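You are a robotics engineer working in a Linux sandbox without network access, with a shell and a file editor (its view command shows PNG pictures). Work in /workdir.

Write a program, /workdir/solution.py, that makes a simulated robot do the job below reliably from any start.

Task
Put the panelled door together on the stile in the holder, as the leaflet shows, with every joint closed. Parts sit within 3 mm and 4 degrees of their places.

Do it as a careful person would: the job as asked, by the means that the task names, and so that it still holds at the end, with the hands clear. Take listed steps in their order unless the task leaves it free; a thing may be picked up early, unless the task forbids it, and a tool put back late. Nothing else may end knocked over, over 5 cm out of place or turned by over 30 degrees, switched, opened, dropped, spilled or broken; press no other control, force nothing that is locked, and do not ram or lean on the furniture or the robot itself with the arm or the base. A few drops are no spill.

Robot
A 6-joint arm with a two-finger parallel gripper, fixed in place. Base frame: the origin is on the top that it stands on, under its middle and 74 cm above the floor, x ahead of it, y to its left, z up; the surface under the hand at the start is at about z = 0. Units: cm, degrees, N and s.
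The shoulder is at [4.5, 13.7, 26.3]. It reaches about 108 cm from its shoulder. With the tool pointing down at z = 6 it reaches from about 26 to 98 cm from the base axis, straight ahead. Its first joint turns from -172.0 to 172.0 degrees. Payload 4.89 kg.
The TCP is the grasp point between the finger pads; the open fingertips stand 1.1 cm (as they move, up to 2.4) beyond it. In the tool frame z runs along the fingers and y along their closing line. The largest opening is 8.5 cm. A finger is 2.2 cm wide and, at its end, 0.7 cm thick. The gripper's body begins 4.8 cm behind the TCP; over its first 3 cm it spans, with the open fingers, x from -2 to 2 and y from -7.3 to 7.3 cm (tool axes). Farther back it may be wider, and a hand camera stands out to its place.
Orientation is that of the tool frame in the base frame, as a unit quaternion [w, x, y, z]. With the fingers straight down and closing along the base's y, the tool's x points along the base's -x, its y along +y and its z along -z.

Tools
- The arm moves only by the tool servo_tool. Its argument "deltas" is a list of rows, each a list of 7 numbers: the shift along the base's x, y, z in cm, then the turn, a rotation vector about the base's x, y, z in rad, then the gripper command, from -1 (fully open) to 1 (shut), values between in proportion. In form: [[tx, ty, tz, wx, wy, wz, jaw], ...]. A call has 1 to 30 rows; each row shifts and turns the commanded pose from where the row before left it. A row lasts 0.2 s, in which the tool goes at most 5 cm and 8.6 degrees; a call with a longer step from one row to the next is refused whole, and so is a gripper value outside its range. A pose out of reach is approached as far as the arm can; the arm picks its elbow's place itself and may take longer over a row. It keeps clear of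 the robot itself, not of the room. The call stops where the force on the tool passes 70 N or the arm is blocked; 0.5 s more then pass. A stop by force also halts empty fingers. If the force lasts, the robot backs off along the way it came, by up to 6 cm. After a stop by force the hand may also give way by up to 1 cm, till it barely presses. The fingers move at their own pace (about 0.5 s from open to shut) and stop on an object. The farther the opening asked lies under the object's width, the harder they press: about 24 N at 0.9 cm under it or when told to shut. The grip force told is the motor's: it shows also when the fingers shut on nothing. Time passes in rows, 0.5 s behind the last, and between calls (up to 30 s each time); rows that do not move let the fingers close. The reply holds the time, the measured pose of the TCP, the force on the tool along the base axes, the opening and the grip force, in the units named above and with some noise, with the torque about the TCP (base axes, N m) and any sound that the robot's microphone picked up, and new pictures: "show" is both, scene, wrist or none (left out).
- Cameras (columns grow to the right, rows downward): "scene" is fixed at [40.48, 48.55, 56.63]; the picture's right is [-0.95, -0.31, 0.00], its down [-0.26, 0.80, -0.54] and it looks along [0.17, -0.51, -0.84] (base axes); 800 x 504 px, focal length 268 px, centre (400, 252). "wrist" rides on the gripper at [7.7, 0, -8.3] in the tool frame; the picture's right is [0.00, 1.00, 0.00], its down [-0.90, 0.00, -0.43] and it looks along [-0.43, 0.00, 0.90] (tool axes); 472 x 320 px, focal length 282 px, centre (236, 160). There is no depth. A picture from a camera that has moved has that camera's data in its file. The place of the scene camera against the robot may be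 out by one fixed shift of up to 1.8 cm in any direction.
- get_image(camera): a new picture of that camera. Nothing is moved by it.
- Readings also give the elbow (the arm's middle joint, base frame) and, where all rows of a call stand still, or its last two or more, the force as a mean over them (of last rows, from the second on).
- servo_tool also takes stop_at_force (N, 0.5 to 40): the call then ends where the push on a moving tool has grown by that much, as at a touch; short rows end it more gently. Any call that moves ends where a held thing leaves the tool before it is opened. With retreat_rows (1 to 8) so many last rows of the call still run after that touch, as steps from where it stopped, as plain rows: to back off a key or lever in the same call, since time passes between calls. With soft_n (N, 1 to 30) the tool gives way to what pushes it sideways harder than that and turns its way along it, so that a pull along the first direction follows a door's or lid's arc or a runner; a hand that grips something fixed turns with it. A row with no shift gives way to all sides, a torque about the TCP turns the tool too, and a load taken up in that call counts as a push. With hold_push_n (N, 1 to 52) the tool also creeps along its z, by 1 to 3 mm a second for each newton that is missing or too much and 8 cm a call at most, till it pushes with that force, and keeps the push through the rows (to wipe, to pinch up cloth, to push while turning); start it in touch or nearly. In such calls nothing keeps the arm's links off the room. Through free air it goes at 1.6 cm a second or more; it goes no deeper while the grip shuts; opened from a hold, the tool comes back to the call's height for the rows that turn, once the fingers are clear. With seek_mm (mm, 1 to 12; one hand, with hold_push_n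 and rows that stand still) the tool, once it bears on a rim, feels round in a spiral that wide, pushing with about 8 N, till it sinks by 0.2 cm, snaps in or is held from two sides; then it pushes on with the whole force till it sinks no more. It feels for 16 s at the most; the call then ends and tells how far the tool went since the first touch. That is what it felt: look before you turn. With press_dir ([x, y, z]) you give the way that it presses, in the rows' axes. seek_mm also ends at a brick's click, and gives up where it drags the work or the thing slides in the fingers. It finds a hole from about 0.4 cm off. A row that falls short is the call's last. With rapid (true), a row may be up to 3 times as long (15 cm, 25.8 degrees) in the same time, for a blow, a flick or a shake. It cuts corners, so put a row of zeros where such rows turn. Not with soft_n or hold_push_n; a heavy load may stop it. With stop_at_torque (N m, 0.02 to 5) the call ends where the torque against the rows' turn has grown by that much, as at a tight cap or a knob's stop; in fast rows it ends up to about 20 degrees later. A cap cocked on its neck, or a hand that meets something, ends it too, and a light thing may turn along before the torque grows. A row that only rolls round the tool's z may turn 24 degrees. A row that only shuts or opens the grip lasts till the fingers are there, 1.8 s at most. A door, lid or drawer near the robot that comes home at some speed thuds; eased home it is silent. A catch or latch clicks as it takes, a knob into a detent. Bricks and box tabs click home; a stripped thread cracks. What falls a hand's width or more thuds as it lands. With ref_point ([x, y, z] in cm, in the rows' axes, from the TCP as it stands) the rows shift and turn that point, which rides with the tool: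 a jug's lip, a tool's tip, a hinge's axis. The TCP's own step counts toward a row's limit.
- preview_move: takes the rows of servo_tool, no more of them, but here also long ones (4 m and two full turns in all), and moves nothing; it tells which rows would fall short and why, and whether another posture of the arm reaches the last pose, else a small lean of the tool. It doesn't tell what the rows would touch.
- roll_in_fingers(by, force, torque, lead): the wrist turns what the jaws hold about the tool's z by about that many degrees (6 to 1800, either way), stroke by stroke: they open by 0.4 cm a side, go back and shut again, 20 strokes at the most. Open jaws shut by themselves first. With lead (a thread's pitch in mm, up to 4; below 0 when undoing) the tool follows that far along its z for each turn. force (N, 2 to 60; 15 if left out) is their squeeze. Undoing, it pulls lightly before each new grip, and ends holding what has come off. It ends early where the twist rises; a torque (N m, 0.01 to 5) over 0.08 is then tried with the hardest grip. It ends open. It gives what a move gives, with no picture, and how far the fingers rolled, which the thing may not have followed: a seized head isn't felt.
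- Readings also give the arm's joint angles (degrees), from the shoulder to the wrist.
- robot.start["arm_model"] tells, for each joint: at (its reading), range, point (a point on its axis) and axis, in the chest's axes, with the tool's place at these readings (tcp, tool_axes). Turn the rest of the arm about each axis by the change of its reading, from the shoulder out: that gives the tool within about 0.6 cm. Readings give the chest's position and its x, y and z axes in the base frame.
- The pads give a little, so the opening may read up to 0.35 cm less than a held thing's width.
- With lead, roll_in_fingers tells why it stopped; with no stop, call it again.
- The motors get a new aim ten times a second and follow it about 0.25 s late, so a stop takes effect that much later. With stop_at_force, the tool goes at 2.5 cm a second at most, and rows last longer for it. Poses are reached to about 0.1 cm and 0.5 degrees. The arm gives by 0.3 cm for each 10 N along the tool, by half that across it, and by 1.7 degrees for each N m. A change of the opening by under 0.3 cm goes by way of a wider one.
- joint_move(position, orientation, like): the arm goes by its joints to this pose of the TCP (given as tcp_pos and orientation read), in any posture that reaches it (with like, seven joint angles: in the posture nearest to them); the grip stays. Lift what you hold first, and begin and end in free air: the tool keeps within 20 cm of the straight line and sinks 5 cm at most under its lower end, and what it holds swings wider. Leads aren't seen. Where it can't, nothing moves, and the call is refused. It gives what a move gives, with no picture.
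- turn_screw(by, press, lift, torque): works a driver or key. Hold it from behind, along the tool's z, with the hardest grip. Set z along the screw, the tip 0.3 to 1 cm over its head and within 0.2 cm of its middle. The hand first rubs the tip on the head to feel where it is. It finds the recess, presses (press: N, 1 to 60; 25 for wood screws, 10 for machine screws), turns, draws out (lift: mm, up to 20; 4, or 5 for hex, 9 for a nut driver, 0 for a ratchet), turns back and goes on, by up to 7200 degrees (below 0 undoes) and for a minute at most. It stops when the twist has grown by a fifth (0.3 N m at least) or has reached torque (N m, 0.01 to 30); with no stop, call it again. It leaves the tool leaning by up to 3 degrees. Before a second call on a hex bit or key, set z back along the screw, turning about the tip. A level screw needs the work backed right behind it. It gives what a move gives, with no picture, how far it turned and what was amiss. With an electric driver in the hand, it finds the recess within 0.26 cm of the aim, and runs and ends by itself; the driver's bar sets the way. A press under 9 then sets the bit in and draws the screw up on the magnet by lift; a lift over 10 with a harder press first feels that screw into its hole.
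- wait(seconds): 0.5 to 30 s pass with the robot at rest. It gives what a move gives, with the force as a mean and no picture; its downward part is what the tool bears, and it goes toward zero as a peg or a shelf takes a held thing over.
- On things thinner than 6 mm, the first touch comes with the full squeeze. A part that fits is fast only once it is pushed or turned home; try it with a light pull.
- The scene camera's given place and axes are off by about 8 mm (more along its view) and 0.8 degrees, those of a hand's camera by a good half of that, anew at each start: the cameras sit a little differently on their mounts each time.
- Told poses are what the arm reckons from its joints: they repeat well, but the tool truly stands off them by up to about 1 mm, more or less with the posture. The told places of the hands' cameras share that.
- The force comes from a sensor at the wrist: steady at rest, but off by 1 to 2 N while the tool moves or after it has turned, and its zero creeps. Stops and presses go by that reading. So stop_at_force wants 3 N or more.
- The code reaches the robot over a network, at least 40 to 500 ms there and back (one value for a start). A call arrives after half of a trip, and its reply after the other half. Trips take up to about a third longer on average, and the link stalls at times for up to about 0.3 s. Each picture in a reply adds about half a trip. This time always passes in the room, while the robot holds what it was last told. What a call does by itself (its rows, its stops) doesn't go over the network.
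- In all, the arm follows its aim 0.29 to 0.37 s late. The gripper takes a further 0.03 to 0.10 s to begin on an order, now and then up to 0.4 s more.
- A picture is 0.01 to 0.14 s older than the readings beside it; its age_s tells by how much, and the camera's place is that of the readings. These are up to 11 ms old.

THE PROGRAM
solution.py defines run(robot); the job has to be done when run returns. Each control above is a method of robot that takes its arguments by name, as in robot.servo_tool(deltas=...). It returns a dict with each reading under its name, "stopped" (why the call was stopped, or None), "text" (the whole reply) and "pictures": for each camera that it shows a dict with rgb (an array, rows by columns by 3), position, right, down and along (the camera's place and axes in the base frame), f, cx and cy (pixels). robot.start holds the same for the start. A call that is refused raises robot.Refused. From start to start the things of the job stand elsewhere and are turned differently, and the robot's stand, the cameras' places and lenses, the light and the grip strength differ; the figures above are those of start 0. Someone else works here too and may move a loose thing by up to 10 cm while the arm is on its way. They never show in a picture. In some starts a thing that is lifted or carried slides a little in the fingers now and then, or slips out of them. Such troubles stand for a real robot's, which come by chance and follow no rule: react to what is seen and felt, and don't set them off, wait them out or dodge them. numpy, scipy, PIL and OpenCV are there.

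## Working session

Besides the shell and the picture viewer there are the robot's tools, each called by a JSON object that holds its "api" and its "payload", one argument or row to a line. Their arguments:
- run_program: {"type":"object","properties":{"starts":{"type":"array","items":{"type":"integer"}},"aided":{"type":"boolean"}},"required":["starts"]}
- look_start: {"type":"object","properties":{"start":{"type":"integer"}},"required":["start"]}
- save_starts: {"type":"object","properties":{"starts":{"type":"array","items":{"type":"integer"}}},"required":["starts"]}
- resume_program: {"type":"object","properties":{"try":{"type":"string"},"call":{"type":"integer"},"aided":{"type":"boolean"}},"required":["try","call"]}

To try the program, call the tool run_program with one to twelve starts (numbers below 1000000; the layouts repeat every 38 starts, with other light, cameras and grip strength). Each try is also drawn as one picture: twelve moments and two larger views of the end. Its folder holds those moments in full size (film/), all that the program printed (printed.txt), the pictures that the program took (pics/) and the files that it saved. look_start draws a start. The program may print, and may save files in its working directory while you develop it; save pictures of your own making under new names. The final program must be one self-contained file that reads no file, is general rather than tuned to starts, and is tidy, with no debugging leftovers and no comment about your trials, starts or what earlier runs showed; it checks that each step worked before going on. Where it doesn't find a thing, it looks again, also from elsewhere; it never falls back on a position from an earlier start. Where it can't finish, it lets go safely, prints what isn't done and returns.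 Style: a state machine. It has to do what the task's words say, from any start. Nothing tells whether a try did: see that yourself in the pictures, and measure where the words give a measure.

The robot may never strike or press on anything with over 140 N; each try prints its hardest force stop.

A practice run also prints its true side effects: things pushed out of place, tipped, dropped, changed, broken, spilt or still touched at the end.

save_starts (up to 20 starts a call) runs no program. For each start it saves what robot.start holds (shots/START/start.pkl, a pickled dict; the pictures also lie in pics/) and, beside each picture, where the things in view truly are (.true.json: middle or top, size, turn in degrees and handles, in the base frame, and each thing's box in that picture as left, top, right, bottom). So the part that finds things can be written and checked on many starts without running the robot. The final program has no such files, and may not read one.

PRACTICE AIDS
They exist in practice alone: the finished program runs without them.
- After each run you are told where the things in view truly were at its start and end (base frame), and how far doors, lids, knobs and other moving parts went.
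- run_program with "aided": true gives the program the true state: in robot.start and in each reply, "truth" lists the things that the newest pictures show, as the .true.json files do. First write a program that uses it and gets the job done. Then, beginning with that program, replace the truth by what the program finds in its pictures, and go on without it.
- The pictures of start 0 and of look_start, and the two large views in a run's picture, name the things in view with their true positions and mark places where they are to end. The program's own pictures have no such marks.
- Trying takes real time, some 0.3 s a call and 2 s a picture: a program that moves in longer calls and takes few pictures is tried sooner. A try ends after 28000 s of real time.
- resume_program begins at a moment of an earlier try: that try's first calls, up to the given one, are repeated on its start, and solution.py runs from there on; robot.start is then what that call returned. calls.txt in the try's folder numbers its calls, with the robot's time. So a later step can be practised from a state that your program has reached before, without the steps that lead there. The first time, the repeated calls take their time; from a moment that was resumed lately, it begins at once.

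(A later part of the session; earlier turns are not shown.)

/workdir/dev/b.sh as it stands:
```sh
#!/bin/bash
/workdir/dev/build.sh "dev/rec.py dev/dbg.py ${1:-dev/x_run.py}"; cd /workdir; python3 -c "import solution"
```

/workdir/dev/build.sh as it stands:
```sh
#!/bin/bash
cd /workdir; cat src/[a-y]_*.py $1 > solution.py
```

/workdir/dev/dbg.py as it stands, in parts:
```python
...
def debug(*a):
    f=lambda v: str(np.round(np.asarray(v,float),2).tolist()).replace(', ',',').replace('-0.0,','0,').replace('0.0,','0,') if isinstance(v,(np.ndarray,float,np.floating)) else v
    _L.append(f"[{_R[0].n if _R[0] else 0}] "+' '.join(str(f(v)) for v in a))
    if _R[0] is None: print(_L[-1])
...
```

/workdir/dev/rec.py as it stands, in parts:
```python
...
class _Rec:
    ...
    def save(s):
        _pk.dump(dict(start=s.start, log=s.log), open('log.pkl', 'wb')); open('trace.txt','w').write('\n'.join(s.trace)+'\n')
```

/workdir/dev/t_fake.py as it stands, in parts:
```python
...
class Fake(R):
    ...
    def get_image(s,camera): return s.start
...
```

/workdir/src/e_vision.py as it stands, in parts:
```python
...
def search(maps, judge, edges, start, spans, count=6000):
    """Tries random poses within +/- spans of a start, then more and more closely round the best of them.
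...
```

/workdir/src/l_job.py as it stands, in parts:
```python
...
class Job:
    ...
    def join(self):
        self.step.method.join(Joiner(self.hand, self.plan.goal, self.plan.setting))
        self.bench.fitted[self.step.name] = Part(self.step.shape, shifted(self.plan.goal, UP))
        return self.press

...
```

View /workdir/runs/052_start100/film.png

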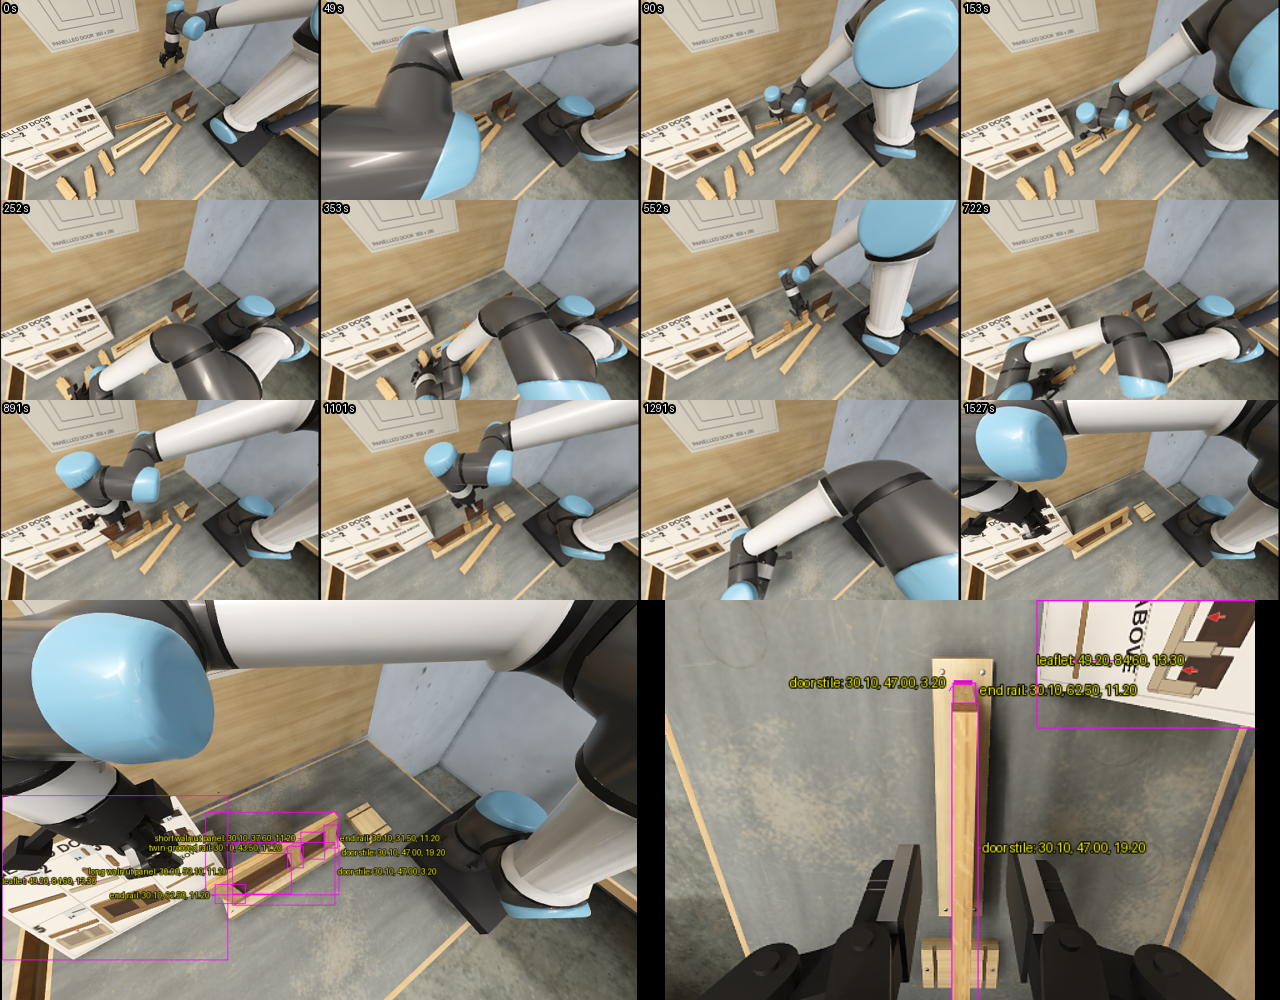

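View /workdir/runs/052_start101/film.png

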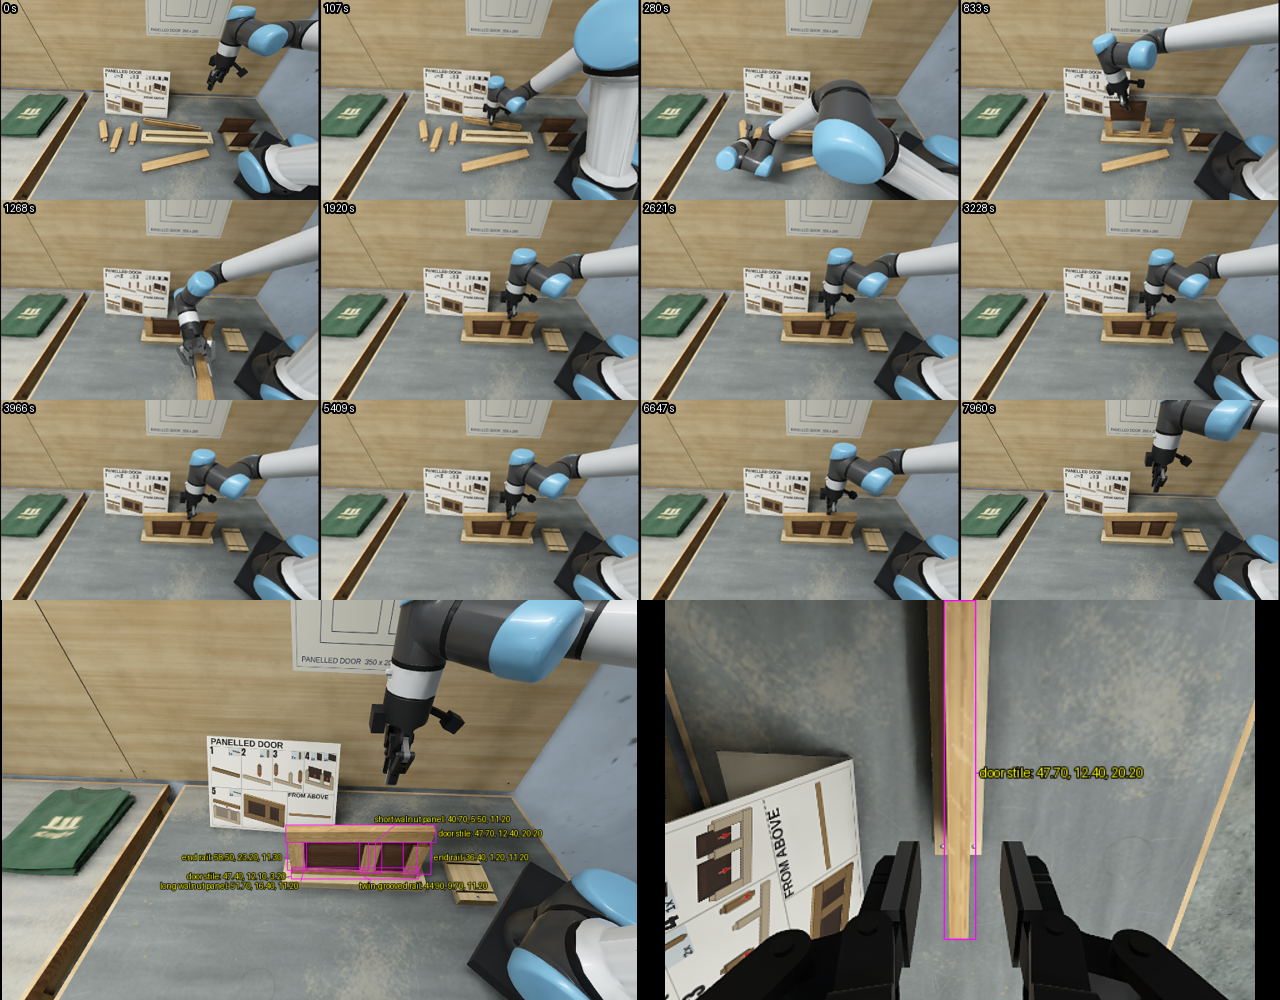

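```bash
cd /workdir && (echo "ATTEMPTS=6"; cat dev/x_run.py) > dev/x_few.py && dev/b.sh dev/x_few.py; cat dev/s.sh dev/d.sh dev/tr.sh
```

```text
#!/bin/bash
# short summary
for d in /workdir/runs/$1_start*; do echo "--- $(basename $d) $(grep -o 'g=[0-9.]*/[1-9][0-9]\.[0-9]' $d/trace.txt | head -1)"; grep -E 'TROUBLE|EVENT|== (take|relay|tip|scoop|rescue)|felt in|\] press|g probe' $d/debug.txt | sed -E 's/ off .*true/ t/; s/(== take [a-z ]*[a-z]) .*/\1/; s/end rail by the/e/; s/^\[[0-9]+\] +(felt|press|g probe)/\1/; s/felt in ([0-9]+) .*/f\1/; s/press [-0-9.]+ ([-0-9.]+) .*/p\1/; s/g probe ([-0-9.]+) .*/w/; s/== take //' | tr '\n' ' ' | cut -c1-${2:-900}; echo; done
#!/bin/bash
# d.sh run from to [regex-out]
awk -F'[][]' -v a=$2 -v b=$3 '$2>=a && $2<=b' /workdir/runs/$1/debug.txt | grep -vE "${4:-agree|\]   g 0|leaning .* 0\.[0-5]|\] panel|\] groove}" | cut -c1-${5:-150}
#!/bin/bash
# tr.sh run from to
awk -v a=$2 -v b=$3 '$1>=a && $1<=b' /workdir/runs/$1/trace.txt | sed -E 's/ t=[0-9.]+ servo//; s/true-mine\(tool\)//; s/stopped in //; s/: the held thing left the tool/ LEFT/; s/ \[\] / /' | cut -c1-${4:-190}
```

{"api": "run_program", "payload": {
  "starts": [100,101],
  "aided": true
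}}

```text
start 100: the program ran to its end; ended at 1564 s after 762 calls; force stops 0; side effects: none; picture: runs/053_start100/film.png
truly, at the start (base frame, cm): door stile middle [18.4, 40.0, 1.0], turned -73.0 degrees; end rail middle [28.3, 71.9, 1.0], turned -80.0 degrees; end rail middle [26.7, 92.1, 1.0], turned -66.0 degrees; twin-grooved rail middle [23.8, 81.2, 1.0], turned -92.0 degrees; long walnut panel middle [34.5, 14.0, 8.6], turned -90.0 degrees; short walnut panel middle [25.5, 14.0, 8.6], turned -90.0 degrees; door stile middle [39.5, 43.5, 2.0], turned 76.0 degrees
truly, at the end (base frame, cm): door stile middle [30.1, 47.1, 19.2], turned -90.0 degrees; end rail middle [30.0, 31.6, 11.2], turned 90.0 degrees; end rail middle [30.1, 62.6, 11.2], turned -90.0 degrees; twin-grooved rail middle [30.0, 43.6, 11.2], turned -90.0 degrees; long walnut panel middle [30.1, 53.1, 11.2], turned -90.0 degrees; short walnut panel middle [30.0, 37.6, 11.2], turned -90.0 degrees; door stile middle [30.1, 47.1, 3.2], turned -90.0 degrees; leaflet middle [49.0, 84.6, 13.3], turned -91.0 degrees
join: the stile slipped out of the fingers
join: the first tenon is not in the stile's groove
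The door is together, and every joint was felt closed.

start 101: the program ran to its end; ended at 1466 s after 646 calls; force stops 0; side effects: none; picture: runs/053_start101/film.png
truly, at the start (base frame, cm): door stile middle [38.9, 21.6, 1.0], turned -120.0 degrees; end rail middle [67.2, 28.1, 1.0], turned -134.0 degrees; end rail middle [80.7, 40.3, 1.0], turned -111.0 degrees; twin-grooved rail middle [70.4, 37.5, 1.0], turned -136.0 degrees; long walnut panel middle [27.2, -14.5, 8.6], turned -135.0 degrees; short walnut panel middle [20.9, -8.1, 8.6], turned -135.0 degrees; door stile middle [55.2, 8.3, 2.0], turned -144.0 degrees
truly, at the end (base frame, cm): door stile middle [47.4, 12.0, 19.2], turned -135.0 degrees; end rail middle [36.5, 1.1, 11.2], turned 45.0 degrees; end rail middle [58.4, 23.0, 11.2], turned -135.0 degrees; twin-grooved rail middle [44.9, 9.6, 11.2], turned 45.0 degrees; long walnut panel middle [51.7, 16.3, 11.2], turned -135.0 degrees; short walnut panel middle [40.7, 5.4, 11.2], turned 45.0 degrees; door stile middle [47.4, 12.0, 3.2], turned -135.0 degrees; leaflet middle [83.8, 12.1, 13.3], turned -138.0 degrees
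The door is together, and every joint was felt closed.
```

```bash
cd /workdir && dev/s.sh 053 1500; cat dev/r.sh; ls runs/052_start101/pics | tail -60 | tr '\n' ' '; ls -la --time-style=full-iso runs/052_start100 runs/052_start101 | cut -c30-
```

```text
--- 053_start100 g=1.99/29.2
[34] first stile p0.01 p0.0 p0.02 [113] middle rail p0.01 [158] e short panel p0.02 [204] e long panel p0.03 [262] long panel f0 f0 p0.07 [349] short panel f0 f0 p0.06 [440] closing stile [452] EVENT ['heard: thud', 'stopped in row 12: the held thing left the tool'] [452] TROUBLE the stile slipped out of the fingers [467] closing stile f5 [572] TROUBLE the first tenon is not in the stile's groove [596] closing stile f5 f0 f2 p1.22 w p0.01 p0.01 p0.04 

--- 053_start101 g=2.0/38.0
[34] first stile p0.05 p0.06 p0.03 [114] middle rail p0.06 [164] e short panel p0.05 [213] e long panel p0.06 [268] long panel f0 f0 p0.1 [355] short panel f0 f0 p0.12 [452] closing stile f5 f1 f2 p1.25 w p0.06 p0.04 p0.06 

#!/bin/bash
# r.sh run call [runfile]
cd /workdir; dev/b.sh $3; python3 -c "
import pickle,base64
S=pickle.load(open('runs/$1/snap.pkl','rb')); print('_RESUME=',base64.b64encode(pickle.dumps(S[$2])))" >> solution.py
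[ -n "$AT" ] && echo "_AT='$AT'" >> solution.py; true
282_wrist.json 282_wrist.png 2831_wrist.json 2831_wrist.png 2833_wrist.json 2833_wrist.png 2835_wrist.json 2835_wrist.png 2992_wrist.json 2992_wrist.png 2994_wrist.json 2994_wrist.png 2996_wrist.json 2996_wrist.png 2998_wrist.json 2998_wrist.png 3155_wrist.json 3155_wrist.png 3157_wrist.json 3157_wrist.png 3159_wrist.json 3159_wrist.png 3161_wrist.json 3161_wrist.png 337_wrist.json 337_wrist.png 339_wrist.json 339_wrist.png 440_wrist.json 440_wrist.png 442_wrist.json 442_wrist.png 549_wrist.json 549_wrist.png 551_wrist.json 551_wrist.png 553_wrist.json 553_wrist.png 567_wrist.json 567_wrist.png 569_wrist.json 569_wrist.png 571_wrist.json 571_wrist.png 573_wrist.json 573_wrist.png 575_wrist.json 575_wrist.png 577_wrist.json 577_wrist.png 579_wrist.json 579_wrist.png 858_wrist.json 858_wrist.png 860_wrist.json 860_wrist.png 862_wrist.json 862_wrist.png 864_wrist.json 864_wrist.png 

 4096 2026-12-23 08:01:55.615261352 +0000 .
 4096 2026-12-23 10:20:49.371612856 +0000 ..
16778 1970-01-01 00:00:00.000000000 +0000 calls.txt
 4096 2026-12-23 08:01:55.515261348 +0000 film
76408 1970-01-01 00:00:00.000000000 +0000 film.png
 4096 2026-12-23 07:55:27.482060634 +0000 pics
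  186 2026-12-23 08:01:12.661196605 +0000 printed.txt
05081 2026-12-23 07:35:12.927653297 +0000 solution.py



 4096 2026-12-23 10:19:12.799608783 +0000 .
 4096 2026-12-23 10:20:49.371612856 +0000 ..
78850 1970-01-01 00:00:00.000000000 +0000 calls.txt
 4096 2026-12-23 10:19:11.443608725 +0000 film
04778 1970-01-01 00:00:00.000000000 +0000 film.png
12288 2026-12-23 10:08:40.500879582 +0000 pics
  784 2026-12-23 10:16:26.031601749 +0000 printed.txt
05081 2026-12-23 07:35:12.374628232 +0000 solution.py
```

```bash
cd /workdir && ls runs/052_start100/pics | grep png | sed 's/_wrist.png//' | tr '\n' ' '; echo; ls runs/052_start100/film runs/052_start101/film | tr '\n' ' '; echo; awk '$1>=125 && $1<=400 {printf "%s:%.0f%s ", $1,$2,($4=="get_image"?"P":"")}' runs/052_start100/calls.txt
```

```text
000_scene.png 000 002_scene.png 004 007 010 012 015 017 020 023 026 029 031 034 036 039 042 044 047 126 128 131 133 135 137 140 142 191 208 210 212 214 216 219 221 224 242 244 246 248 251 253 255 257 313 315 317 319 321 323 325 328 343 346 348 350 352 354 356 358 403 405 493 496 612 614 616 
runs/052_start100/film: 00_0s.png 01_49s.png 02_90s.png 03_153s.png 04_252s.png 05_353s.png 06_552s.png 07_722s.png 08_891s.png 09_1101s.png 10_1291s.png 11_1527s.png  runs/052_start101/film: 00_0s.png 01_107s.png 02_280s.png 03_833s.png 04_1268s.png 05_1920s.png 06_2621s.png 07_3228s.png 08_3966s.png 09_5409s.png 10_6647s.png 11_7960s.png 
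125:267 126:268 127:270 128:273 129:276 130:278 131:280 132:283 133:285 134:288 135:290 136:293 137:295 138:298 139:300 140:302 141:305 142:307 143:310 144:311 145:314 146:316 147:318 148:320 149:325 150:326 151:328 152:329 153:335 154:336 155:338 156:343 157:344P 158:345 159:347 160:349 161:350 162:352 163:354 164:356 165:358 166:360 167:364 168:366 169:368 170:370 171:376 172:376P 173:379 174:379P 175:384 176:385P 177:389 178:389P 179:394 180:394P 181:398 182:399P 183:403 184:404P 185:411 186:412 187:412P 188:414 189:416 190:418 191:419 192:421 193:423 194:425 195:427 196:429 197:436 198:442 199:444 200:446 201:448 202:452 203:452P 204:456 205:456P 206:461 207:461P 208:466 209:466P 210:470 211:470P 212:475 213:475P 214:479 215:479P 216:484 217:484P 218:486 219:488 220:489 221:490 222:493 223:495 224:496 225:498 226:500 227:507 228:508 229:509 230:511 231:512 232:515 233:518 234:520 235:523 236:525 237:528 238:530 239:532 240:535 241:537 242:540 243:542 244:545 245:547 246:550 247:552 248:555 249:556 250:558 251:560 252:562 253:564 254:570 255:572 256:573 257:574 258:580 259:581 260:588 261:592 262:598 263:604 264:606 265:608 266:610 267:616 268:616P 269:619 270:620P 271:625 272:625P 273:629 274:630P 275:633 276:634P 277:638 278:638P 279:644 280:644P 281:649 282:649P 283:651 284:653 285:654 286:656 287:658 288:661 289:662 290:664 291:666 292:669 293:670 294:672 295:675 296:680 297:680P 298:684 299:684P 300:689 301:689P 302:694 303:694P 304:698 305:698P 306:702 307:703P 308:708 309:708P 310:713 311:713P 312:715 313:717 314:718 315:719 316:722 317:724 318:726 319:728 320:729 321:736 322:737 323:739 324:740 325:743 326:746 327:748 328:751 329:753 330:756 331:758 332:760 333:763 334:765 335:768 336:770 337:773 338:775 339:778 340:779 341:782 342:784 343:786 344:788 345:793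 346:795 347:796 348:797 349:803 350:804 351:807 352:812 353:812P 354:815 355:815P 356:818 357:825 358:826 359:828 360:829 361:834 362:836 363:838 364:840 365:841 366:846 367:847 368:848 369:850 370:851 371:853 372:855 373:856 374:858 375:860 376:861 377:863 378:864 379:866 380:868 381:870 382:871 383:873 384:874 385:876 386:878 387:880 388:881 389:883 390:884 391:886 392:888 393:890 394:891 395:893 396:894 397:896 398:898 399:900 400:901 
```

```bash
cd /workdir && dev/d.sh 053_start100 440 600 "agree|\]   g 0|\] groove" 170 | head -50
```

```text
[440] look at stile 1.0 [0.05,0.09,0,0,0,-0.11]
[440] == take closing stile 7.65 1.0 1.0 [-0.71,-0.71,-0.0]
[442] look at stile 1.0 [0.03,0,0,0,0,-0.03]
[449] gripped 3.99
[451] == join closing stile
[452] EVENT ['heard: thud', 'stopped in row 12: the held thing left the tool']
[452] TROUBLE the stile slipped out of the fingers
[452] == recover closing stile
[454] == survey closing stile
[463] parts ('stile', [19.0, 38.5, 1.0])
[463] == choose closing stile
[465] look at stile 0.88 [0,-0.14,0,0,0,-0.01]
[465] mortise 0.1 [0,-1.0,-0.0]
[467] look at stile 1.0 [-0.04,0.19,0,0,0,0.0]
[467] == take closing stile 7.63 1.0 1.0 [-0.71,-0.71,-0.0]
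[469] look at stile 1.0 [0.01,0,0,0,0,-0.06]
[476] gripped 3.99
[478] == join closing stile
[482] hover 0 off [-2.27,0.79,3.55] [0.08,-4.44,-0.15] true [-2.33,0.44,3.5] 176
[488]   g 1 5 0.2 -1.2 [-2.24,0.78,3.1] [0.14,-4.15,-0.18]
[489] crept 5 off [-2.24,0.78,3.15] [0.08,-4.44,-0.15] true [-2.33,0.44,3.1] 176
[494]   g 1 3 0.4 -1.7 [-2.2,0.78,3.06] [0.03,-4.11,-0.22]
[499]   g 1 3 0.4 -1.3 [-2.23,0.66,3.04] [-0.33,-4.08,0.29]
[505]   g 1 4 0.4 -2.5 [-2.15,0.54,3.01] [-0.3,-3.72,0.29]
[511]   g 1 4 0.5 -2.2 [-2.15,0.35,2.98] [-0.24,-3.87,0.29]
[516]   g 1 3 0.2 -1.4 [-2.2,0.26,3.02] [-0.21,-3.94,0.26]
[524] felt in 5 off [-2.18,0.06,2.64] [-0.27,-4.23,0.29] true [-2.33,-0.26,2.6] 176
[530]   g 1 5 0.9 -3.4 [-2.19,0.07,2.21] [-0.39,-3.93,0.29]
[531] crept 5 off [-2.18,0.05,2.26] [-0.21,-4.38,0.29] true [-2.23,-0.26,2.2] 176
[572] crept 0 off [2.36,0.04,2.46] [-0.37,-3.57,0.29] true [2.27,-0.27,2.4] 176
[572] TROUBLE the first tenon is not in the stile's groove
[572] == recover closing stile
[581] == survey closing stile
[590] parts ('stile', [19.0, 38.5, 1.0])
[590] == choose closing stile
[592] look at stile 0.94 [0,-0.15,0,0,0,0.0]
[592] mortise 0.06 [0,-1.0,-0.0]
[594] look at stile 1.0 [-0.14,0.12,0,0,0,-0.01]
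[594] mortise 0.32 [0,-1.0,-0.0]
[596] look at stile 1.0 [0.08,0.07,0,0,0,-0.01]
[596] == take closing stile 9.13 1.0 1.0 [-0.71,-0.71,-0.0]
[598] look at stile 1.0 [0.04,0.02,0,0,0,-0.04]
```

```bash
cd /workdir && python3 -c "
from PIL import Image, ImageDraw
ns=[191,210,224,244,246,257,315,317,328,346,348,358]
S=Image.new('RGB',(472*3,320*4))
for i,n in enumerate(ns):
    im=Image.open(f'runs/052_start100/pics/{n}_wrist.png'); ImageDraw.Draw(im).text((5,5),str(n),fill='red'); S.paste(im,(472*(i%3),320*(i//3)))
S.save('view/a.png')"; grep -E '^\[(53[2-9]|5[4-7][0-9])\]' runs/053_start100/debug.txt | awk '{printf "%s:%s,%s ", $4,$5,$6}'; echo; dev/d.sh 053_start100 600 720 "agree|\]   g 0|\] groove" 120 | tail -22
```

```text
0:0.0,0.0 1:-0.1,-0.0 2:-0.1,0.0 3:-0.1,-0.0 4:-0.2,-0.0 5:0.0,-0.0 6:0.2,-0.0 7:-0.1,-0.0 8:-0.1,-0.1 9:-0.0,-0.1 10:-0.0,-0.2 11:0.1,0.0 12:-0.1,0.1 13:-0.0,0.1 14:0.1,0.2 15:0.1,-0.0 16:0.2,-0.3 17:0.1,0.0 18:0.3,-0.4 19:0.1,0.1 20:0.2,-0.1 21:0.2,-0.2 22:0.3,-0.4 23:0.2,-0.1 24:0.3,-0.6 25:0.2,-0.2 26:0.0,-0.0 27:0.0,0.5 28:-0.1,0.2 29:-0.2,-0.1 30:0.0,-0.1 31:-0.0,-0.4 32:0.0,-0.0 33:0.1,0.2 34:0.1,0.1 35:0.1,-0.0 36:0.1,-0.1 37:0.4,-0.3 38:0.2,-0.2 off:[2.36,0.04,2.46],[-0.37,-3.57,0.29] first:tenon,is closing:stile, 
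[605] gripped 3.99
[607] == join closing stile
[611] hover 0 off [-2.21,0.81,3.65] [-0.48,-4.58,-0.01] true [-2.42,0.94,3.6] 175
[616]   g 1 4 0.4 -2.2 [-2.21,0.83,3.26] [-0.55,-4.17,0.03]
[617] crept 4 off [-2.2,0.83,3.29] [-0.46,-4.4,0.06] true [-2.42,0.94,3.2] 175
[622]   g 1 3 0.2 -1.8 [-2.21,0.82,3.27] [-0.49,-4.32,0.03]
[627]   g 1 3 0.3 -2.2 [-2.25,0.74,3.25] [-0.48,-4.14,-0.04]
[632]   g 1 3 0.2 -2.0 [-2.2,0.59,3.25] [-0.52,-4.25,0.06]
[637]   g 1 3 0.4 -2.1 [-2.18,0.41,3.27] [-0.55,-4.17,0.03]
[642]   g 1 3 0.5 -2.3 [-2.23,0.34,3.22] [-0.59,-4.1,0.06]
[650] felt in 5 off [-2.22,0.1,2.85] [-0.47,-4.58,0.14] true [-2.43,0.14,2.8] 175
[655]   g 1 4 0.3 -1.6 [-2.2,0.1,2.47] [-0.49,-4.32,0.03]
[656] crept 4 off [-2.21,0.09,2.52] [-0.4,-4.55,0.06] true [-2.43,0.14,2.4] 175
[680]   g 1 22 0.0 -1.3 [0.41,0.14,2.68] [-0.39,-4.37,-0.01]
[681] crept 22 off [0.31,0.17,2.65] [-0.55,-4.61,0.06] true [0.07,0.23,2.6] 175
[694] felt in 0 off [0.37,0.16,1.94] [-0.24,-2.38,0.0] true [0.17,0.23,1.9] 177
[703]   g 1 7 0.2 1.8 [0.43,0.14,1.71] [-0.41,-1.13,0.03]
[709]   g 1 4 0.3 1.8 [0.46,0.21,1.68] [-0.59,-1.12,0.0]
[718] felt in 2 off [0.45,0.09,1.5] [-0.37,-0.15,-0.44] true [0.27,0.13,1.5] 179
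```

View /workdir/view/a.png

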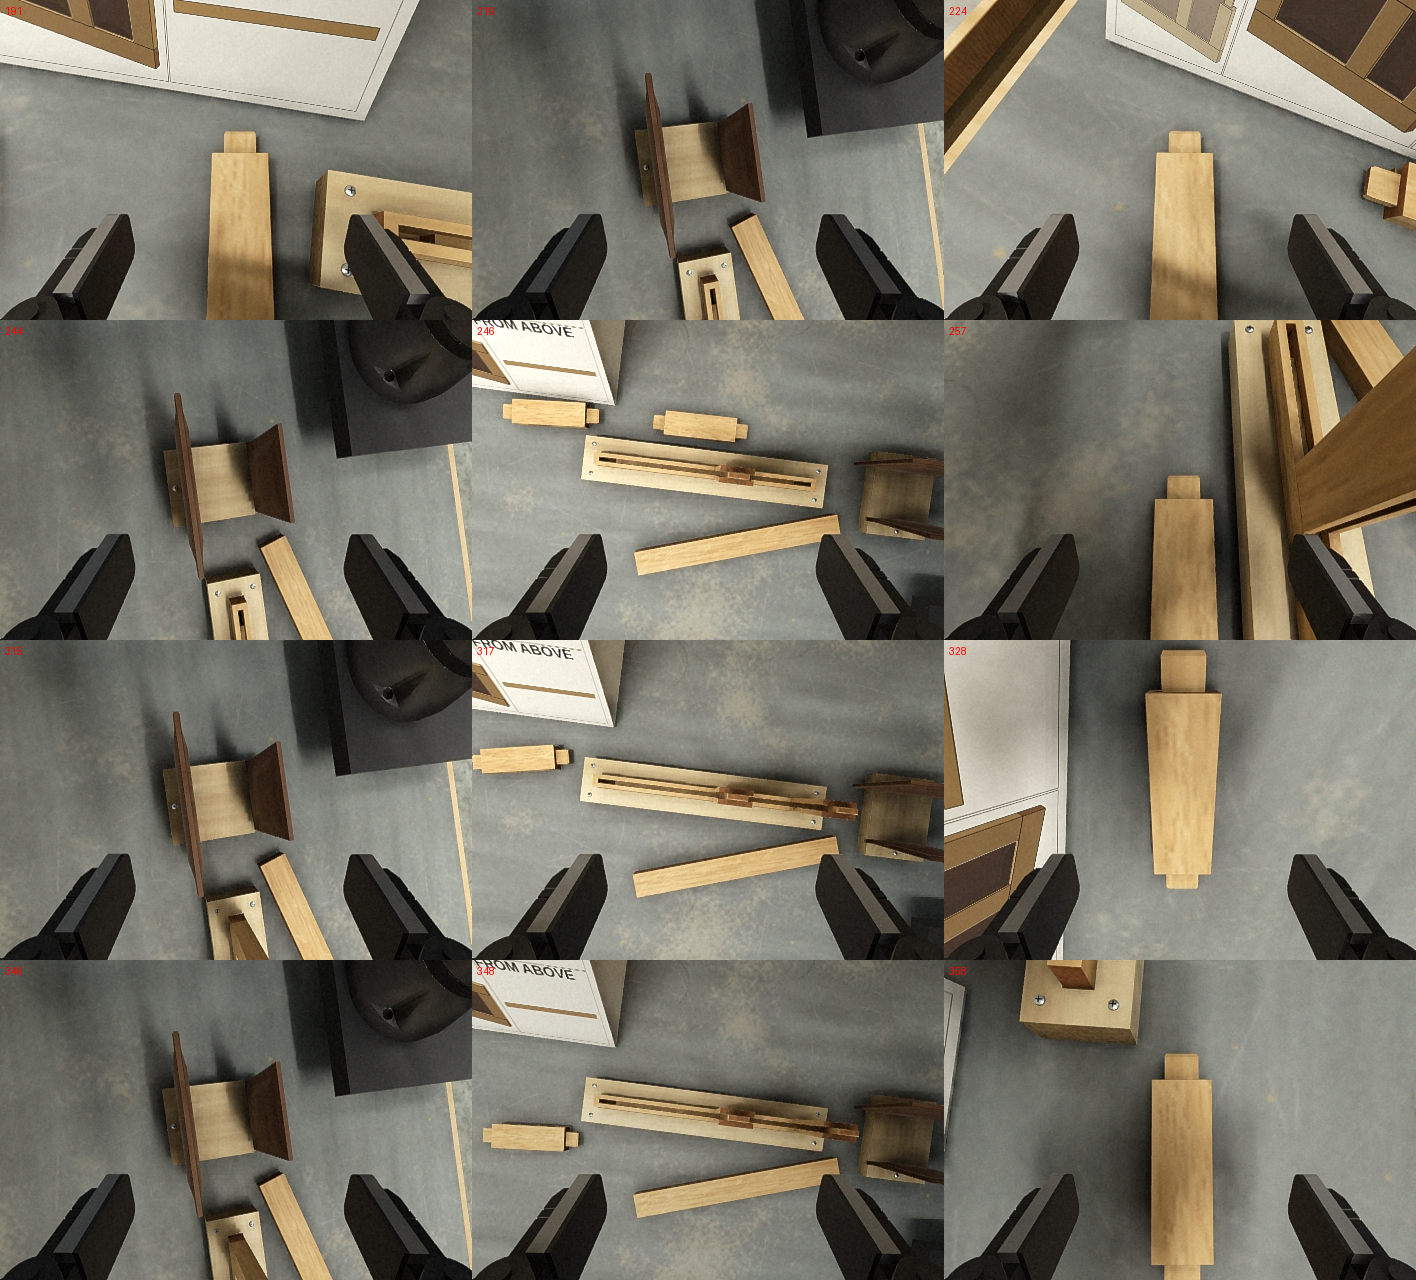

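```bash
cd /workdir && for d in runs/0[2-5]*_start*; do [ -f $d/printed.txt ] && n=$(grep -c slipped $d/printed.txt) && [ $n -gt 0 ] && echo -n "$(basename $d | sed 's/_start/:/')=$(grep slipped $d/printed.txt | sed -E 's/^(.).*: the (.).*/\1\2/' | tr '\n' ',') "; done; echo; grep -E '^(15[8-9]|16[0-9]|17[0-3]) ' runs/053_start100/trace.txt | cut -c1-200; grep -E "== take|leaflet" runs/053_start100/debug.txt
```

```text
032:10=jr, 032:12=js, 032:6=jr,ts, 032:8=js, 040:17=jr, 040:18=jr,tr,jl,ts, 040:21=ts,js, 040:3=ts,tr,ts,ts,js, 043:18=rs,jr,js, 043:20=ts,tr,js, 043:22=js,jr, 043:23=jr,tr,js, 043:24=js, 043:25=js,tr,jr,tl, 043:26=jr,js, 043:36=jr,js, 046:27=tr,js, 046:29=ts, 046:30=jr,jr,ts,js,js, 046:31=ts, 046:32=ts, 046:34=tr, 052:100=jr,jr,rr, 052:101=ts, 053:100=js, 
158 t=346.4 servo 3 [] p=[29.99,43.48,25.6] F=[-0.3,0.3,-0.8] M=[-0.02,-0.01,0.0] g=0.0/21.6  
159 t=348.9 servo 4 [] p=[30.0,43.48,25.59] F=[-0.4,0.3,-0.2] M=[-0.04,-0.03,0.01] g=8.53/0.1  
160 t=353.7 servo 20 [] p=[27.27,71.94,10.12] F=[2.0,0.4,-2.0] M=[0.01,0.01,-0.03] g=8.53/0.1  
161 get_image {'camera': 'wrist'}
162 t=356.0 servo 4 [] p=[27.27,71.94,10.11] F=[2.4,0.9,-1.6] M=[-0.06,0.12,-0.08] g=5.04/0.0  
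163 t=357.9 servo 5 [] p=[27.29,71.98,5.09] F=[1.4,0.4,-0.4] M=[-0.03,0.12,-0.07] g=5.04/0.1  
164 t=359.1 servo 2 [] p=[27.34,71.94,5.14] F=[1.3,0.2,-1.1] M=[0.01,0.09,-0.04] g=5.04/0.0  
165 t=360.4 servo 2 [] p=[27.34,71.94,5.12] F=[1.2,0.2,-1.1] M=[0.02,0.04,-0.02] g=5.04/0.0  
166 t=363.1 servo 9 [6] p=[27.39,71.96,2.58] F=[-0.1,0.5,-0.2] M=[-0.07,-0.04,-0.05] g=5.04/0.1  
167 t=364.9 servo 4 [] p=[27.39,71.96,2.58] F=[0.2,-0.3,0.1] M=[-0.01,0.03,0.04] g=4.12/0.0  
168 t=366.8 servo 4 [] p=[27.38,71.96,2.58] F=[0.1,0.1,0.0] M=[0.0,-0.04,0.06] g=3.99/29.6  
169 t=368.8 servo 5 [] p=[27.31,72.0,4.61] F=[0.4,0.0,-1.1] M=[0.0,0.03,-0.02] g=3.99/30.0  true-mine(tool)=[-0.0,0.05,0.04] y-80.0 t90 z[2.0,4.0]
170 t=370.5 servo 4 [] p=[27.33,71.98,10.1] F=[0.2,0.1,-1.7] M=[0.01,-0.05,-0.03] g=3.99/29.8  true-mine(tool)=[-0.01,0.02,0.03] y-80.0 t90 z[7.5,9.5]
171 t=377.9 servo 30 [] p=[43.79,59.23,57.08] F=[-2.6,-2.6,1.9] M=[-0.26,0.29,0.33] g=3.99/30.1  true-mine(tool)=[0.17,0.08,-0.02] y117.0 t50 z[50.9,64.0]
172 t=384.8 servo 30 [] p=[29.09,32.13,16.57] F=[0.8,-0.9,1.7] M=[0.09,0.31,0.27] g=3.99/30.8  true-mine(tool)=[0.19,-0.03,-0.04] y90.0 t0 z[7.6,23.6]
173 t=386.0 servo 2 [] p=[29.08,32.13,15.56] F=[0.7,-1.7,2.0] M=[0.17,0.31,0.35] g=3.99/30.0  true-mine(tool)=[0.18,-0.03,-0.04] y90.0 t0 z[6.6,22.6]
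[18] leaflet [46.19,84.6,13.25] 0.64
[34] == take first stile 0.75 1.0 1.0 [0,0,-1.0]
[113] == take middle rail 1.33 1.0 1.0 [0,0.71,-0.71]
[158] == take end rail by the short panel 1.31 1.0 1.0 [0,-0.71,-0.71]
[204] == take end rail by the long panel 6.75 1.0 1.0 [0,0.5,-0.87]
[262] == take long panel 1.16 1.0 1.0 [0,0,-1.0]
[349] == take short panel 1.8 1.0 1.0 [-0.26,0,-0.97]
[440] == take closing stile 7.65 1.0 1.0 [-0.71,-0.71,-0.0]
[467] == take closing stile 7.63 1.0 1.0 [-0.71,-0.71,-0.0]
[596] == take closing stile 9.13 1.0 1.0 [-0.71,-0.71,-0.0]
```

```bash
cd /workdir && python3 -c "
from PIL import Image, ImageDraw
fs=['05_1920s','06_2621s','08_3966s','11_7960s']
S=Image.new('RGB',(1400,900))
for i,f in enumerate(fs):
    im=Image.open(f'runs/052_start101/film/{f}.png'); w,h=im.size; k=w/320
    c=im.crop((int(135*k),int(100*k),int(220*k),int(152*k))).resize((700,450),Image.LANCZOS); S.paste(c,(700*(i%2),450*(i//2)))
print(w,h); S.save('view/a.png')"; awk '$1>=470 && $1<=830 {printf "%s:%.0f%s ", $1,$2,($4=="get_image"?"P":"")}' runs/052_start101/calls.txt | sed -E 's/:1([0-9]{3})/:\1/g'
cat > solution.py <<'E'
def run(robot):
    s=robot.start
    print(s['text'][:700])
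    r=robot.get_image(camera='scene')
    for t in r['truth']: print(t['name'],t['centre'],t['yaw'],t['tilt'])
E
```

```text
640 400
470:102 471:104 472:107 473:112 474:115 475:120 476:123 477:128 478:131 479:133 480:135 481:137 482:140 483:142 484:144 485:146 486:147 487:148 488:154 489:156 490:158 491:166 492:166P 493:173 494:173P 495:178 496:178P 497:180 498:182 499:184 500:186 501:188 502:190 503:192 504:194 505:196 506:199 507:201 508:206 509:206P 510:211 511:211P 512:217 513:217P 514:223 515:224P 516:230 517:231P 518:237 519:238P 520:242 521:242P 522:245 523:247 524:248 525:250 526:252 527:254 528:256 529:258 530:260 531:268 532:273 533:274 534:276 535:277 536:279 537:281 538:283 539:284 540:286 541:288 542:290 543:291 544:293 545:295 546:296 547:298 548:300 549:302 550:304 551:305 552:307 553:309 554:311 555:313 556:314 557:316 558:318 559:320 560:322 561:324 562:325 563:327 564:329 565:331 566:332 567:334 568:336 569:338 570:340 571:341 572:343 573:345 574:347 575:349 576:351 577:353 578:354 579:356 580:358 581:360 582:361 583:363 584:364 585:366 586:368 587:370 588:372 589:374 590:376 591:377 592:379 593:381 594:383 595:385 596:387 597:389 598:390 599:392 600:394 601:396 602:398 603:400 604:402 605:403 606:405 607:407 608:409 609:410 610:412 611:414 612:416 613:418 614:420 615:422 616:424 617:425 618:427 619:428 620:430 621:432 622:434 623:436 624:438 625:440 626:441 627:443 628:445 629:447 630:449 631:451 632:457 633:458 634:461 635:468 636:469 637:471 638:472 639:477 640:478 641:481 642:485 643:487 644:489 645:490 646:495 647:497 648:499 649:504 650:506 651:507 652:512 653:514 654:515 655:520 656:523 657:524 658:529 659:531 660:532 661:537 662:539 663:540 664:545 665:548 666:549 667:552 668:554 669:556 670:558 671:559 672:561 673:562 674:564 675:568 676:570 677:572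 678:576 679:578 680:580 681:582 682:586 683:588 684:590 685:595 686:597 687:598 688:603 689:605 690:606 691:611 692:613 693:614 694:619 695:621 696:623 697:628 698:629 699:630 700:635 701:637 702:639 703:642 704:644 705:646 706:648 707:650 708:651 709:652 710:654 711:658 712:660 713:662 714:666 715:668 716:671 717:672 718:677 719:679 720:680 721:685 722:688 723:689 724:694 725:696 726:697 727:702 728:705 729:706 730:711 731:713 732:714 733:719 734:721 735:722 736:727 737:730 738:731 739:734 740:736 741:739 742:741 743:743 744:745 745:746 746:748 747:749 748:751 749:755 750:757 751:759 752:763 753:765 754:767 755:768 756:773 757:775 758:777 759:782 760:783 761:785 762:790 763:792 764:793 765:798 766:800 767:801 768:806 769:808 770:809 771:814 772:816 773:817 774:822 775:824 776:826 777:829 778:831 779:833 780:835 781:836 782:838 783:839 784:841 785:845 786:847 787:849 788:852 789:854 790:861 791:865 792:865P 793:868 794:868P 795:873 796:873P 797:878 798:879P 799:881 800:885 801:886 802:888 803:889 804:894 805:895 806:897 807:902 808:904 809:906 810:907 811:912 812:914 813:915 814:920 815:923 816:924 817:929 818:931 819:932 820:937 821:940 822:941 823:946 824:948 825:949 826:954 827:956 828:958 829:962 830:965 
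```

View /workdir/view/a.png

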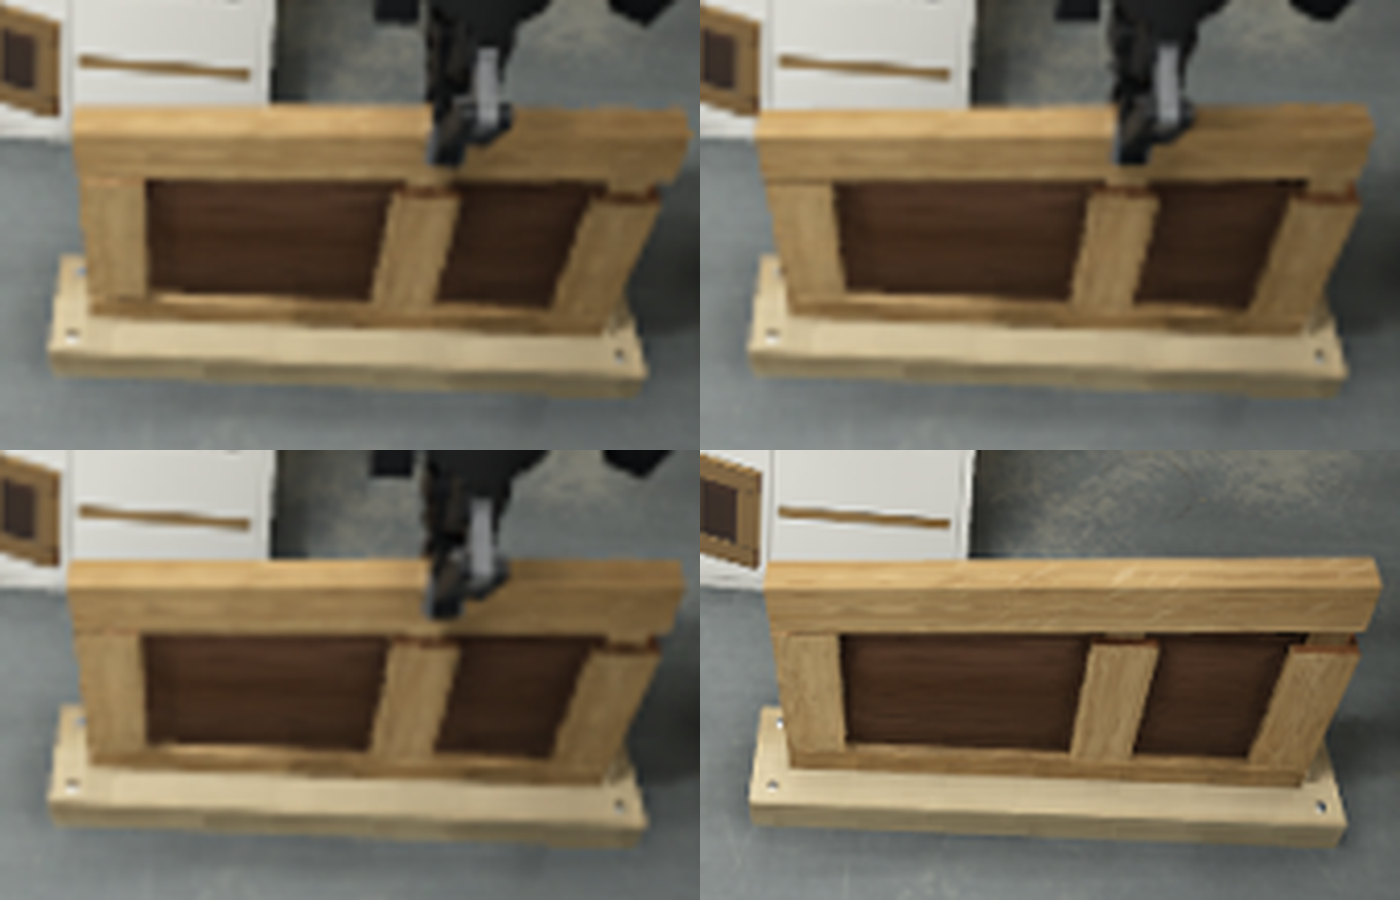

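```bash
cd /workdir && cat > dev/t_close.py <<'E'
import glob,re,sys
for d in sorted(glob.glob('runs/0[3-9]*_start*')):
    if int(d[5:8])<int(sys.argv[1]): continue
    try: L=open(d+'/debug.txt').read().split('\n')
    except: continue
    idx=[i for i,l in enumerate(L) if '== join closing' in l]
    for i in idx:
        out=[]
        for l in L[i+1:]:
            if '== recover' in l or '== accept' in l: break
            m=re.search(r'\] (crept|felt in) (\d+) off \[(.*?)\] .*true \[(.*?)\]',l)
            if m: out.append((m[1][0]+m[2],m[3],m[4]))
            m=re.search(r'\] press (\S+) (\S+)',l)
            if m and m[1]=='3.5': out.append(('p'+m[2],))
            if 'probe' in l: out.append(('w',))
            if 'TROUBLE' in l: out.append((l.split('TROUBLE')[1][:22],))
        if len(out)>1: print(d[5:].replace('_start',':'),' '.join(o[0] for o in out),'| hook',out[3][2] if len(out)>3 and len(out[3])>1 else '','| end',out[5][1:] if len(out)>5 else '')
E
python3 dev/t_close.py 32
```

```text
032:10 c0 f0 c3 c22 f2  the stile does not fi | hook -0.02,0.37,2.51 | end ()
032:10 c8 f5 c3 c24 f0 f0 p1.2 w w w w w w w p-0.03 | hook 0.28,0.07,2.41 | end ('0.69,0.05,1.37', '0.48,0.07,1.41')
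032:13 c5 f5 c5 c21 f0 f0 p1.16 w p-0.0 | hook 0.14,0.14,2.45 | end ('0.35,0.09,1.36', '0.34,0.14,1.45')
032:14 c4 f6 c5 c21 f0 f1 p1.22 w p0.03 | hook 0.16,-0.09,2.54 | end ('0.45,-0.1,1.43', '0.36,-0.09,1.44')
032:2 c7 f1 c3 c21 f4  the stile does not fi | hook 0.24,0.49,2.51 | end ()
032:2 c3 f6 c4 c22 f0 f0 p0.06 | hook 0.24,0.09,2.81 | end ('0.44,-0.11,1.58', '0.34,-0.01,1.61')
032:4 c6 f7 c4 c20 f0 f1 p1.19 w w w p-0.0 | hook 0.05,-0.22,2.43 | end ('0.16,-0.18,1.38', '0.12,-0.15,1.43')
032:5 c4 f5 c5 c22 f0 f0 p-0.06 | hook -0.04,0,2.51 | end ('0.34,-0.06,1.37', '0.17,-0.07,1.41')
032:6 c6 f5 c3 c22 f0 f0 p1.21 w w w p0.0 | hook 0.27,0.02,2.61 | end ('0.5,-0.02,1.44', '0.47,0.02,1.51')
040:11 c4 f6 c4 c22 f0 f0 p1.33 w w w p0.11 | hook 0.21,0.14,2.66 | end ('0.55,-0.11,1.56', '0.41,0.04,1.56')
040:15 c6 f5 c3 c22 f0 f0 p1.2 w p0.02 | hook 0.3,0.09,2.53 | end ('0.48,0.06,1.42', '0.4,0.09,1.43')
040:16 c6 f6 c4 c23 f0 f0 p1.22 w w w p0.02 | hook 0.38,0.02,2.37 | end ('0.57,-0.07,1.41', '0.48,-0.08,1.47')
040:17 c5 f5 c5 c21 f0 f0 p1.23 w w w p0.03 | hook 0.23,0.08,2.45 | end ('0.37,0.02,1.41', '0.33,0.08,1.45')
040:18 c5 f8 c6 c0  the first tenon is no | hook 1.88,-0.88,2.37 | end 
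040:19 c5 f3 c4 c20 f0 f2 p0.02 | hook 0.17,0.29,2.59 | end ('0.3,0.12,1.37', '0.37,0.19,1.49')
040:21 c6 f5 c5 c21 f0 f8 p1.26 w w w p0.04 | hook 0,0.1,2.28 | end ('0.51,-0.23,1.4', '0.3,-0.2,1.48')
040:22 c4 f6 c5 c21 f0 f0 p1.26 w p0.04 | hook 0.27,-0.04,2.5 | end ('0.39,-0.07,1.45', '0.47,0.06,1.5')
040:3 c5 f4 c5 c22 f0 f2 p1.19 w w w p0.01 | hook 0.1,0.26,2.44 | end ('0.5,0.08,1.42', '0.3,0.16,1.44')
040:36 c4 f5 c5 c21 f0 f2 p0.09 | hook 0.17,0.17,2.62 | end ('-0.06,-0.03,1.52', '0.09,0.1,1.52')
040:7 c2 f4 c5 c20 f2 f0 p1.22 w w w p-0.0 | hook 0.22,0.16,2.66 | end ('0.27,-0.02,1.48', '0.32,0.06,1.46')
046:27 c5 f7 c3 c21 f0 f1 p1.23 w w w p0.04 | hook 0.12,-0.04,2.58 | end ('0.39,-0.13,1.45', '0.32,-0.04,1.48')
046:29 c5 f6 c4 c20 f0 f0 p1.27 w p0.09 | hook 0.06,-0.01,2.68 | end ('0.28,-0.05,1.47', '0.26,0.09,1.58')
046:30 c6 f6 c4 c22 f0 f0 p0.03 | hook 0.14,-0.11,2.45 | end ('0.52,-0.13,1.45', '0.44,-0.01,1.45')
046:31 c5 f7 c4 c19 f0 f1 p1.26 w w w p0.05 | hook -0.03,-0.16,2.65 | end ('0.2,-0.2,1.49', '0.17,-0.06,1.55')
046:32 c7 f5 c4 c21 f0 f0 p1.18 w p-0.03 | hook 0.11,0.04,2.43 | end ('0.4,0.01,1.35', '0.41,0.04,1.43')
046:33 c4 f5 c4 c23 f0 f2 p1.24 w w w p0.07 | hook 0.02,0.09,2.64 | end ('0.33,0.01,1.49', '0.17,0.09,1.34')
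046:34 c5 f6 c4 c20 f0 f0 p0.04 | hook -0.08,-0.03,2.52 | end ('0.28,-0.11,1.54', '0.12,-0.03,1.52')
046:35 c5 f5 c4 c21 f0 f0 p1.28 w p0.07 | hook 0.15,0.17,2.59 | end ('0.42,0,1.47', '0.35,0.07,1.49')
046:37 c7 f6 c4 c21 f0 f2 p0.07 | hook 0.05,-0.02,2.29 | end ('0.4,-0.17,1.46', '0.35,-0.02,1.49')
053:100 c5 f5 c5 c0  the first tenon is no | hook 2.27,-0.27,2.4 | end 
053:100 c4 f5 c4 c22 f0 f2 p1.22 w p0.01 | hook 0.07,0.23,2.6 | end ('0.45,0.09,1.5', '0.27,0.13,1.5')
053:101 c6 f5 c4 c23 f1 f2 p1.25 w p0.06 | hook 0.22,0.13,2.49 | end ('0.41,-0.03,1.43', '0.29,0.2,1.49')
```

{"api": "resume_program", "payload": {
  "try": "052_start100",
  "call": 198,
  "aided": true
}}

```text
start 100: the program ran to its end; ended at 443 s after 1 calls; force stops 0; side effects: door rail was dropped, not set down; door rail was dropped, not set down; picture: runs/054_start100/film.png
truly, at the start (base frame, cm): door stile middle [18.4, 40.0, 1.0], turned -73.0 degrees; end rail middle [28.3, 71.9, 1.0], turned -80.0 degrees; end rail middle [26.7, 92.1, 1.0], turned -66.0 degrees; twin-grooved rail middle [23.8, 81.2, 1.0], turned -92.0 degrees; long walnut panel middle [34.5, 14.0, 8.6], turned -90.0 degrees; short walnut panel middle [25.5, 14.0, 8.6], turned -90.0 degrees; door stile middle [39.5, 43.5, 2.0], turned 76.0 degrees
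truly, at the end (base frame, cm): door stile middle [18.4, 40.0, 1.0], turned -73.0 degrees; end rail middle [36.6, 73.9, 1.0], turned 4.0 degrees; end rail middle [37.5, 48.7, 1.0], turned 1.0 degrees; twin-grooved rail middle [30.0, 43.4, 11.2], turned -90.0 degrees; long walnut panel middle [34.5, 14.0, 8.6], turned -90.0 degrees; short walnut panel middle [25.5, 14.0, 8.6], turned -90.0 degrees; door stile middle [30.0, 46.9, 3.2], turned -90.0 degrees
clock: 442.4
tcp_pos: [31.61, 34.2, 18.55]
orientation: [0.395, 0.003, 0.919, 0.009]
wrist_force: [0.2, -2.1, 1.9]
moment: [0.19, 0.12, 0.4]
finger_gap: 0.0
gripper_force: 17.4
joint angles: [53.9, 15.9, 0.0, 146.2, 194.6, 125.3, 43.8]
elbow: [12.29, 9.8, 67.18]
joints allow a turn about the tool's z of: [130.0, -210.0]
chest position: [0.01, 0.02, 26.3]
chest axes: [[1.0, 0.0, 0.0], [0.0, 1.0, 0.0], [0.0, 0.0, 1.0]]
heard: thud
stopped in row 27: the held thing left the tool; the commanded pose is now the measured one
door stile [18.4, 40.0, 1.0] -73.0 90
end rail [36.6, 73.9, 1.0] 4.0 90
end rail [37.5, 48.7, 1.0] 1.0 90
twin-grooved rail [30.0, 43.4, 11.2] -90.0 0
long walnut panel [34.5, 14.0, 8.6] -90.0 0
short walnut panel [25.5, 14.0, 8.6] -90.0 0
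door stile [30.0, 46.9, 3.2] -90.0 0
```

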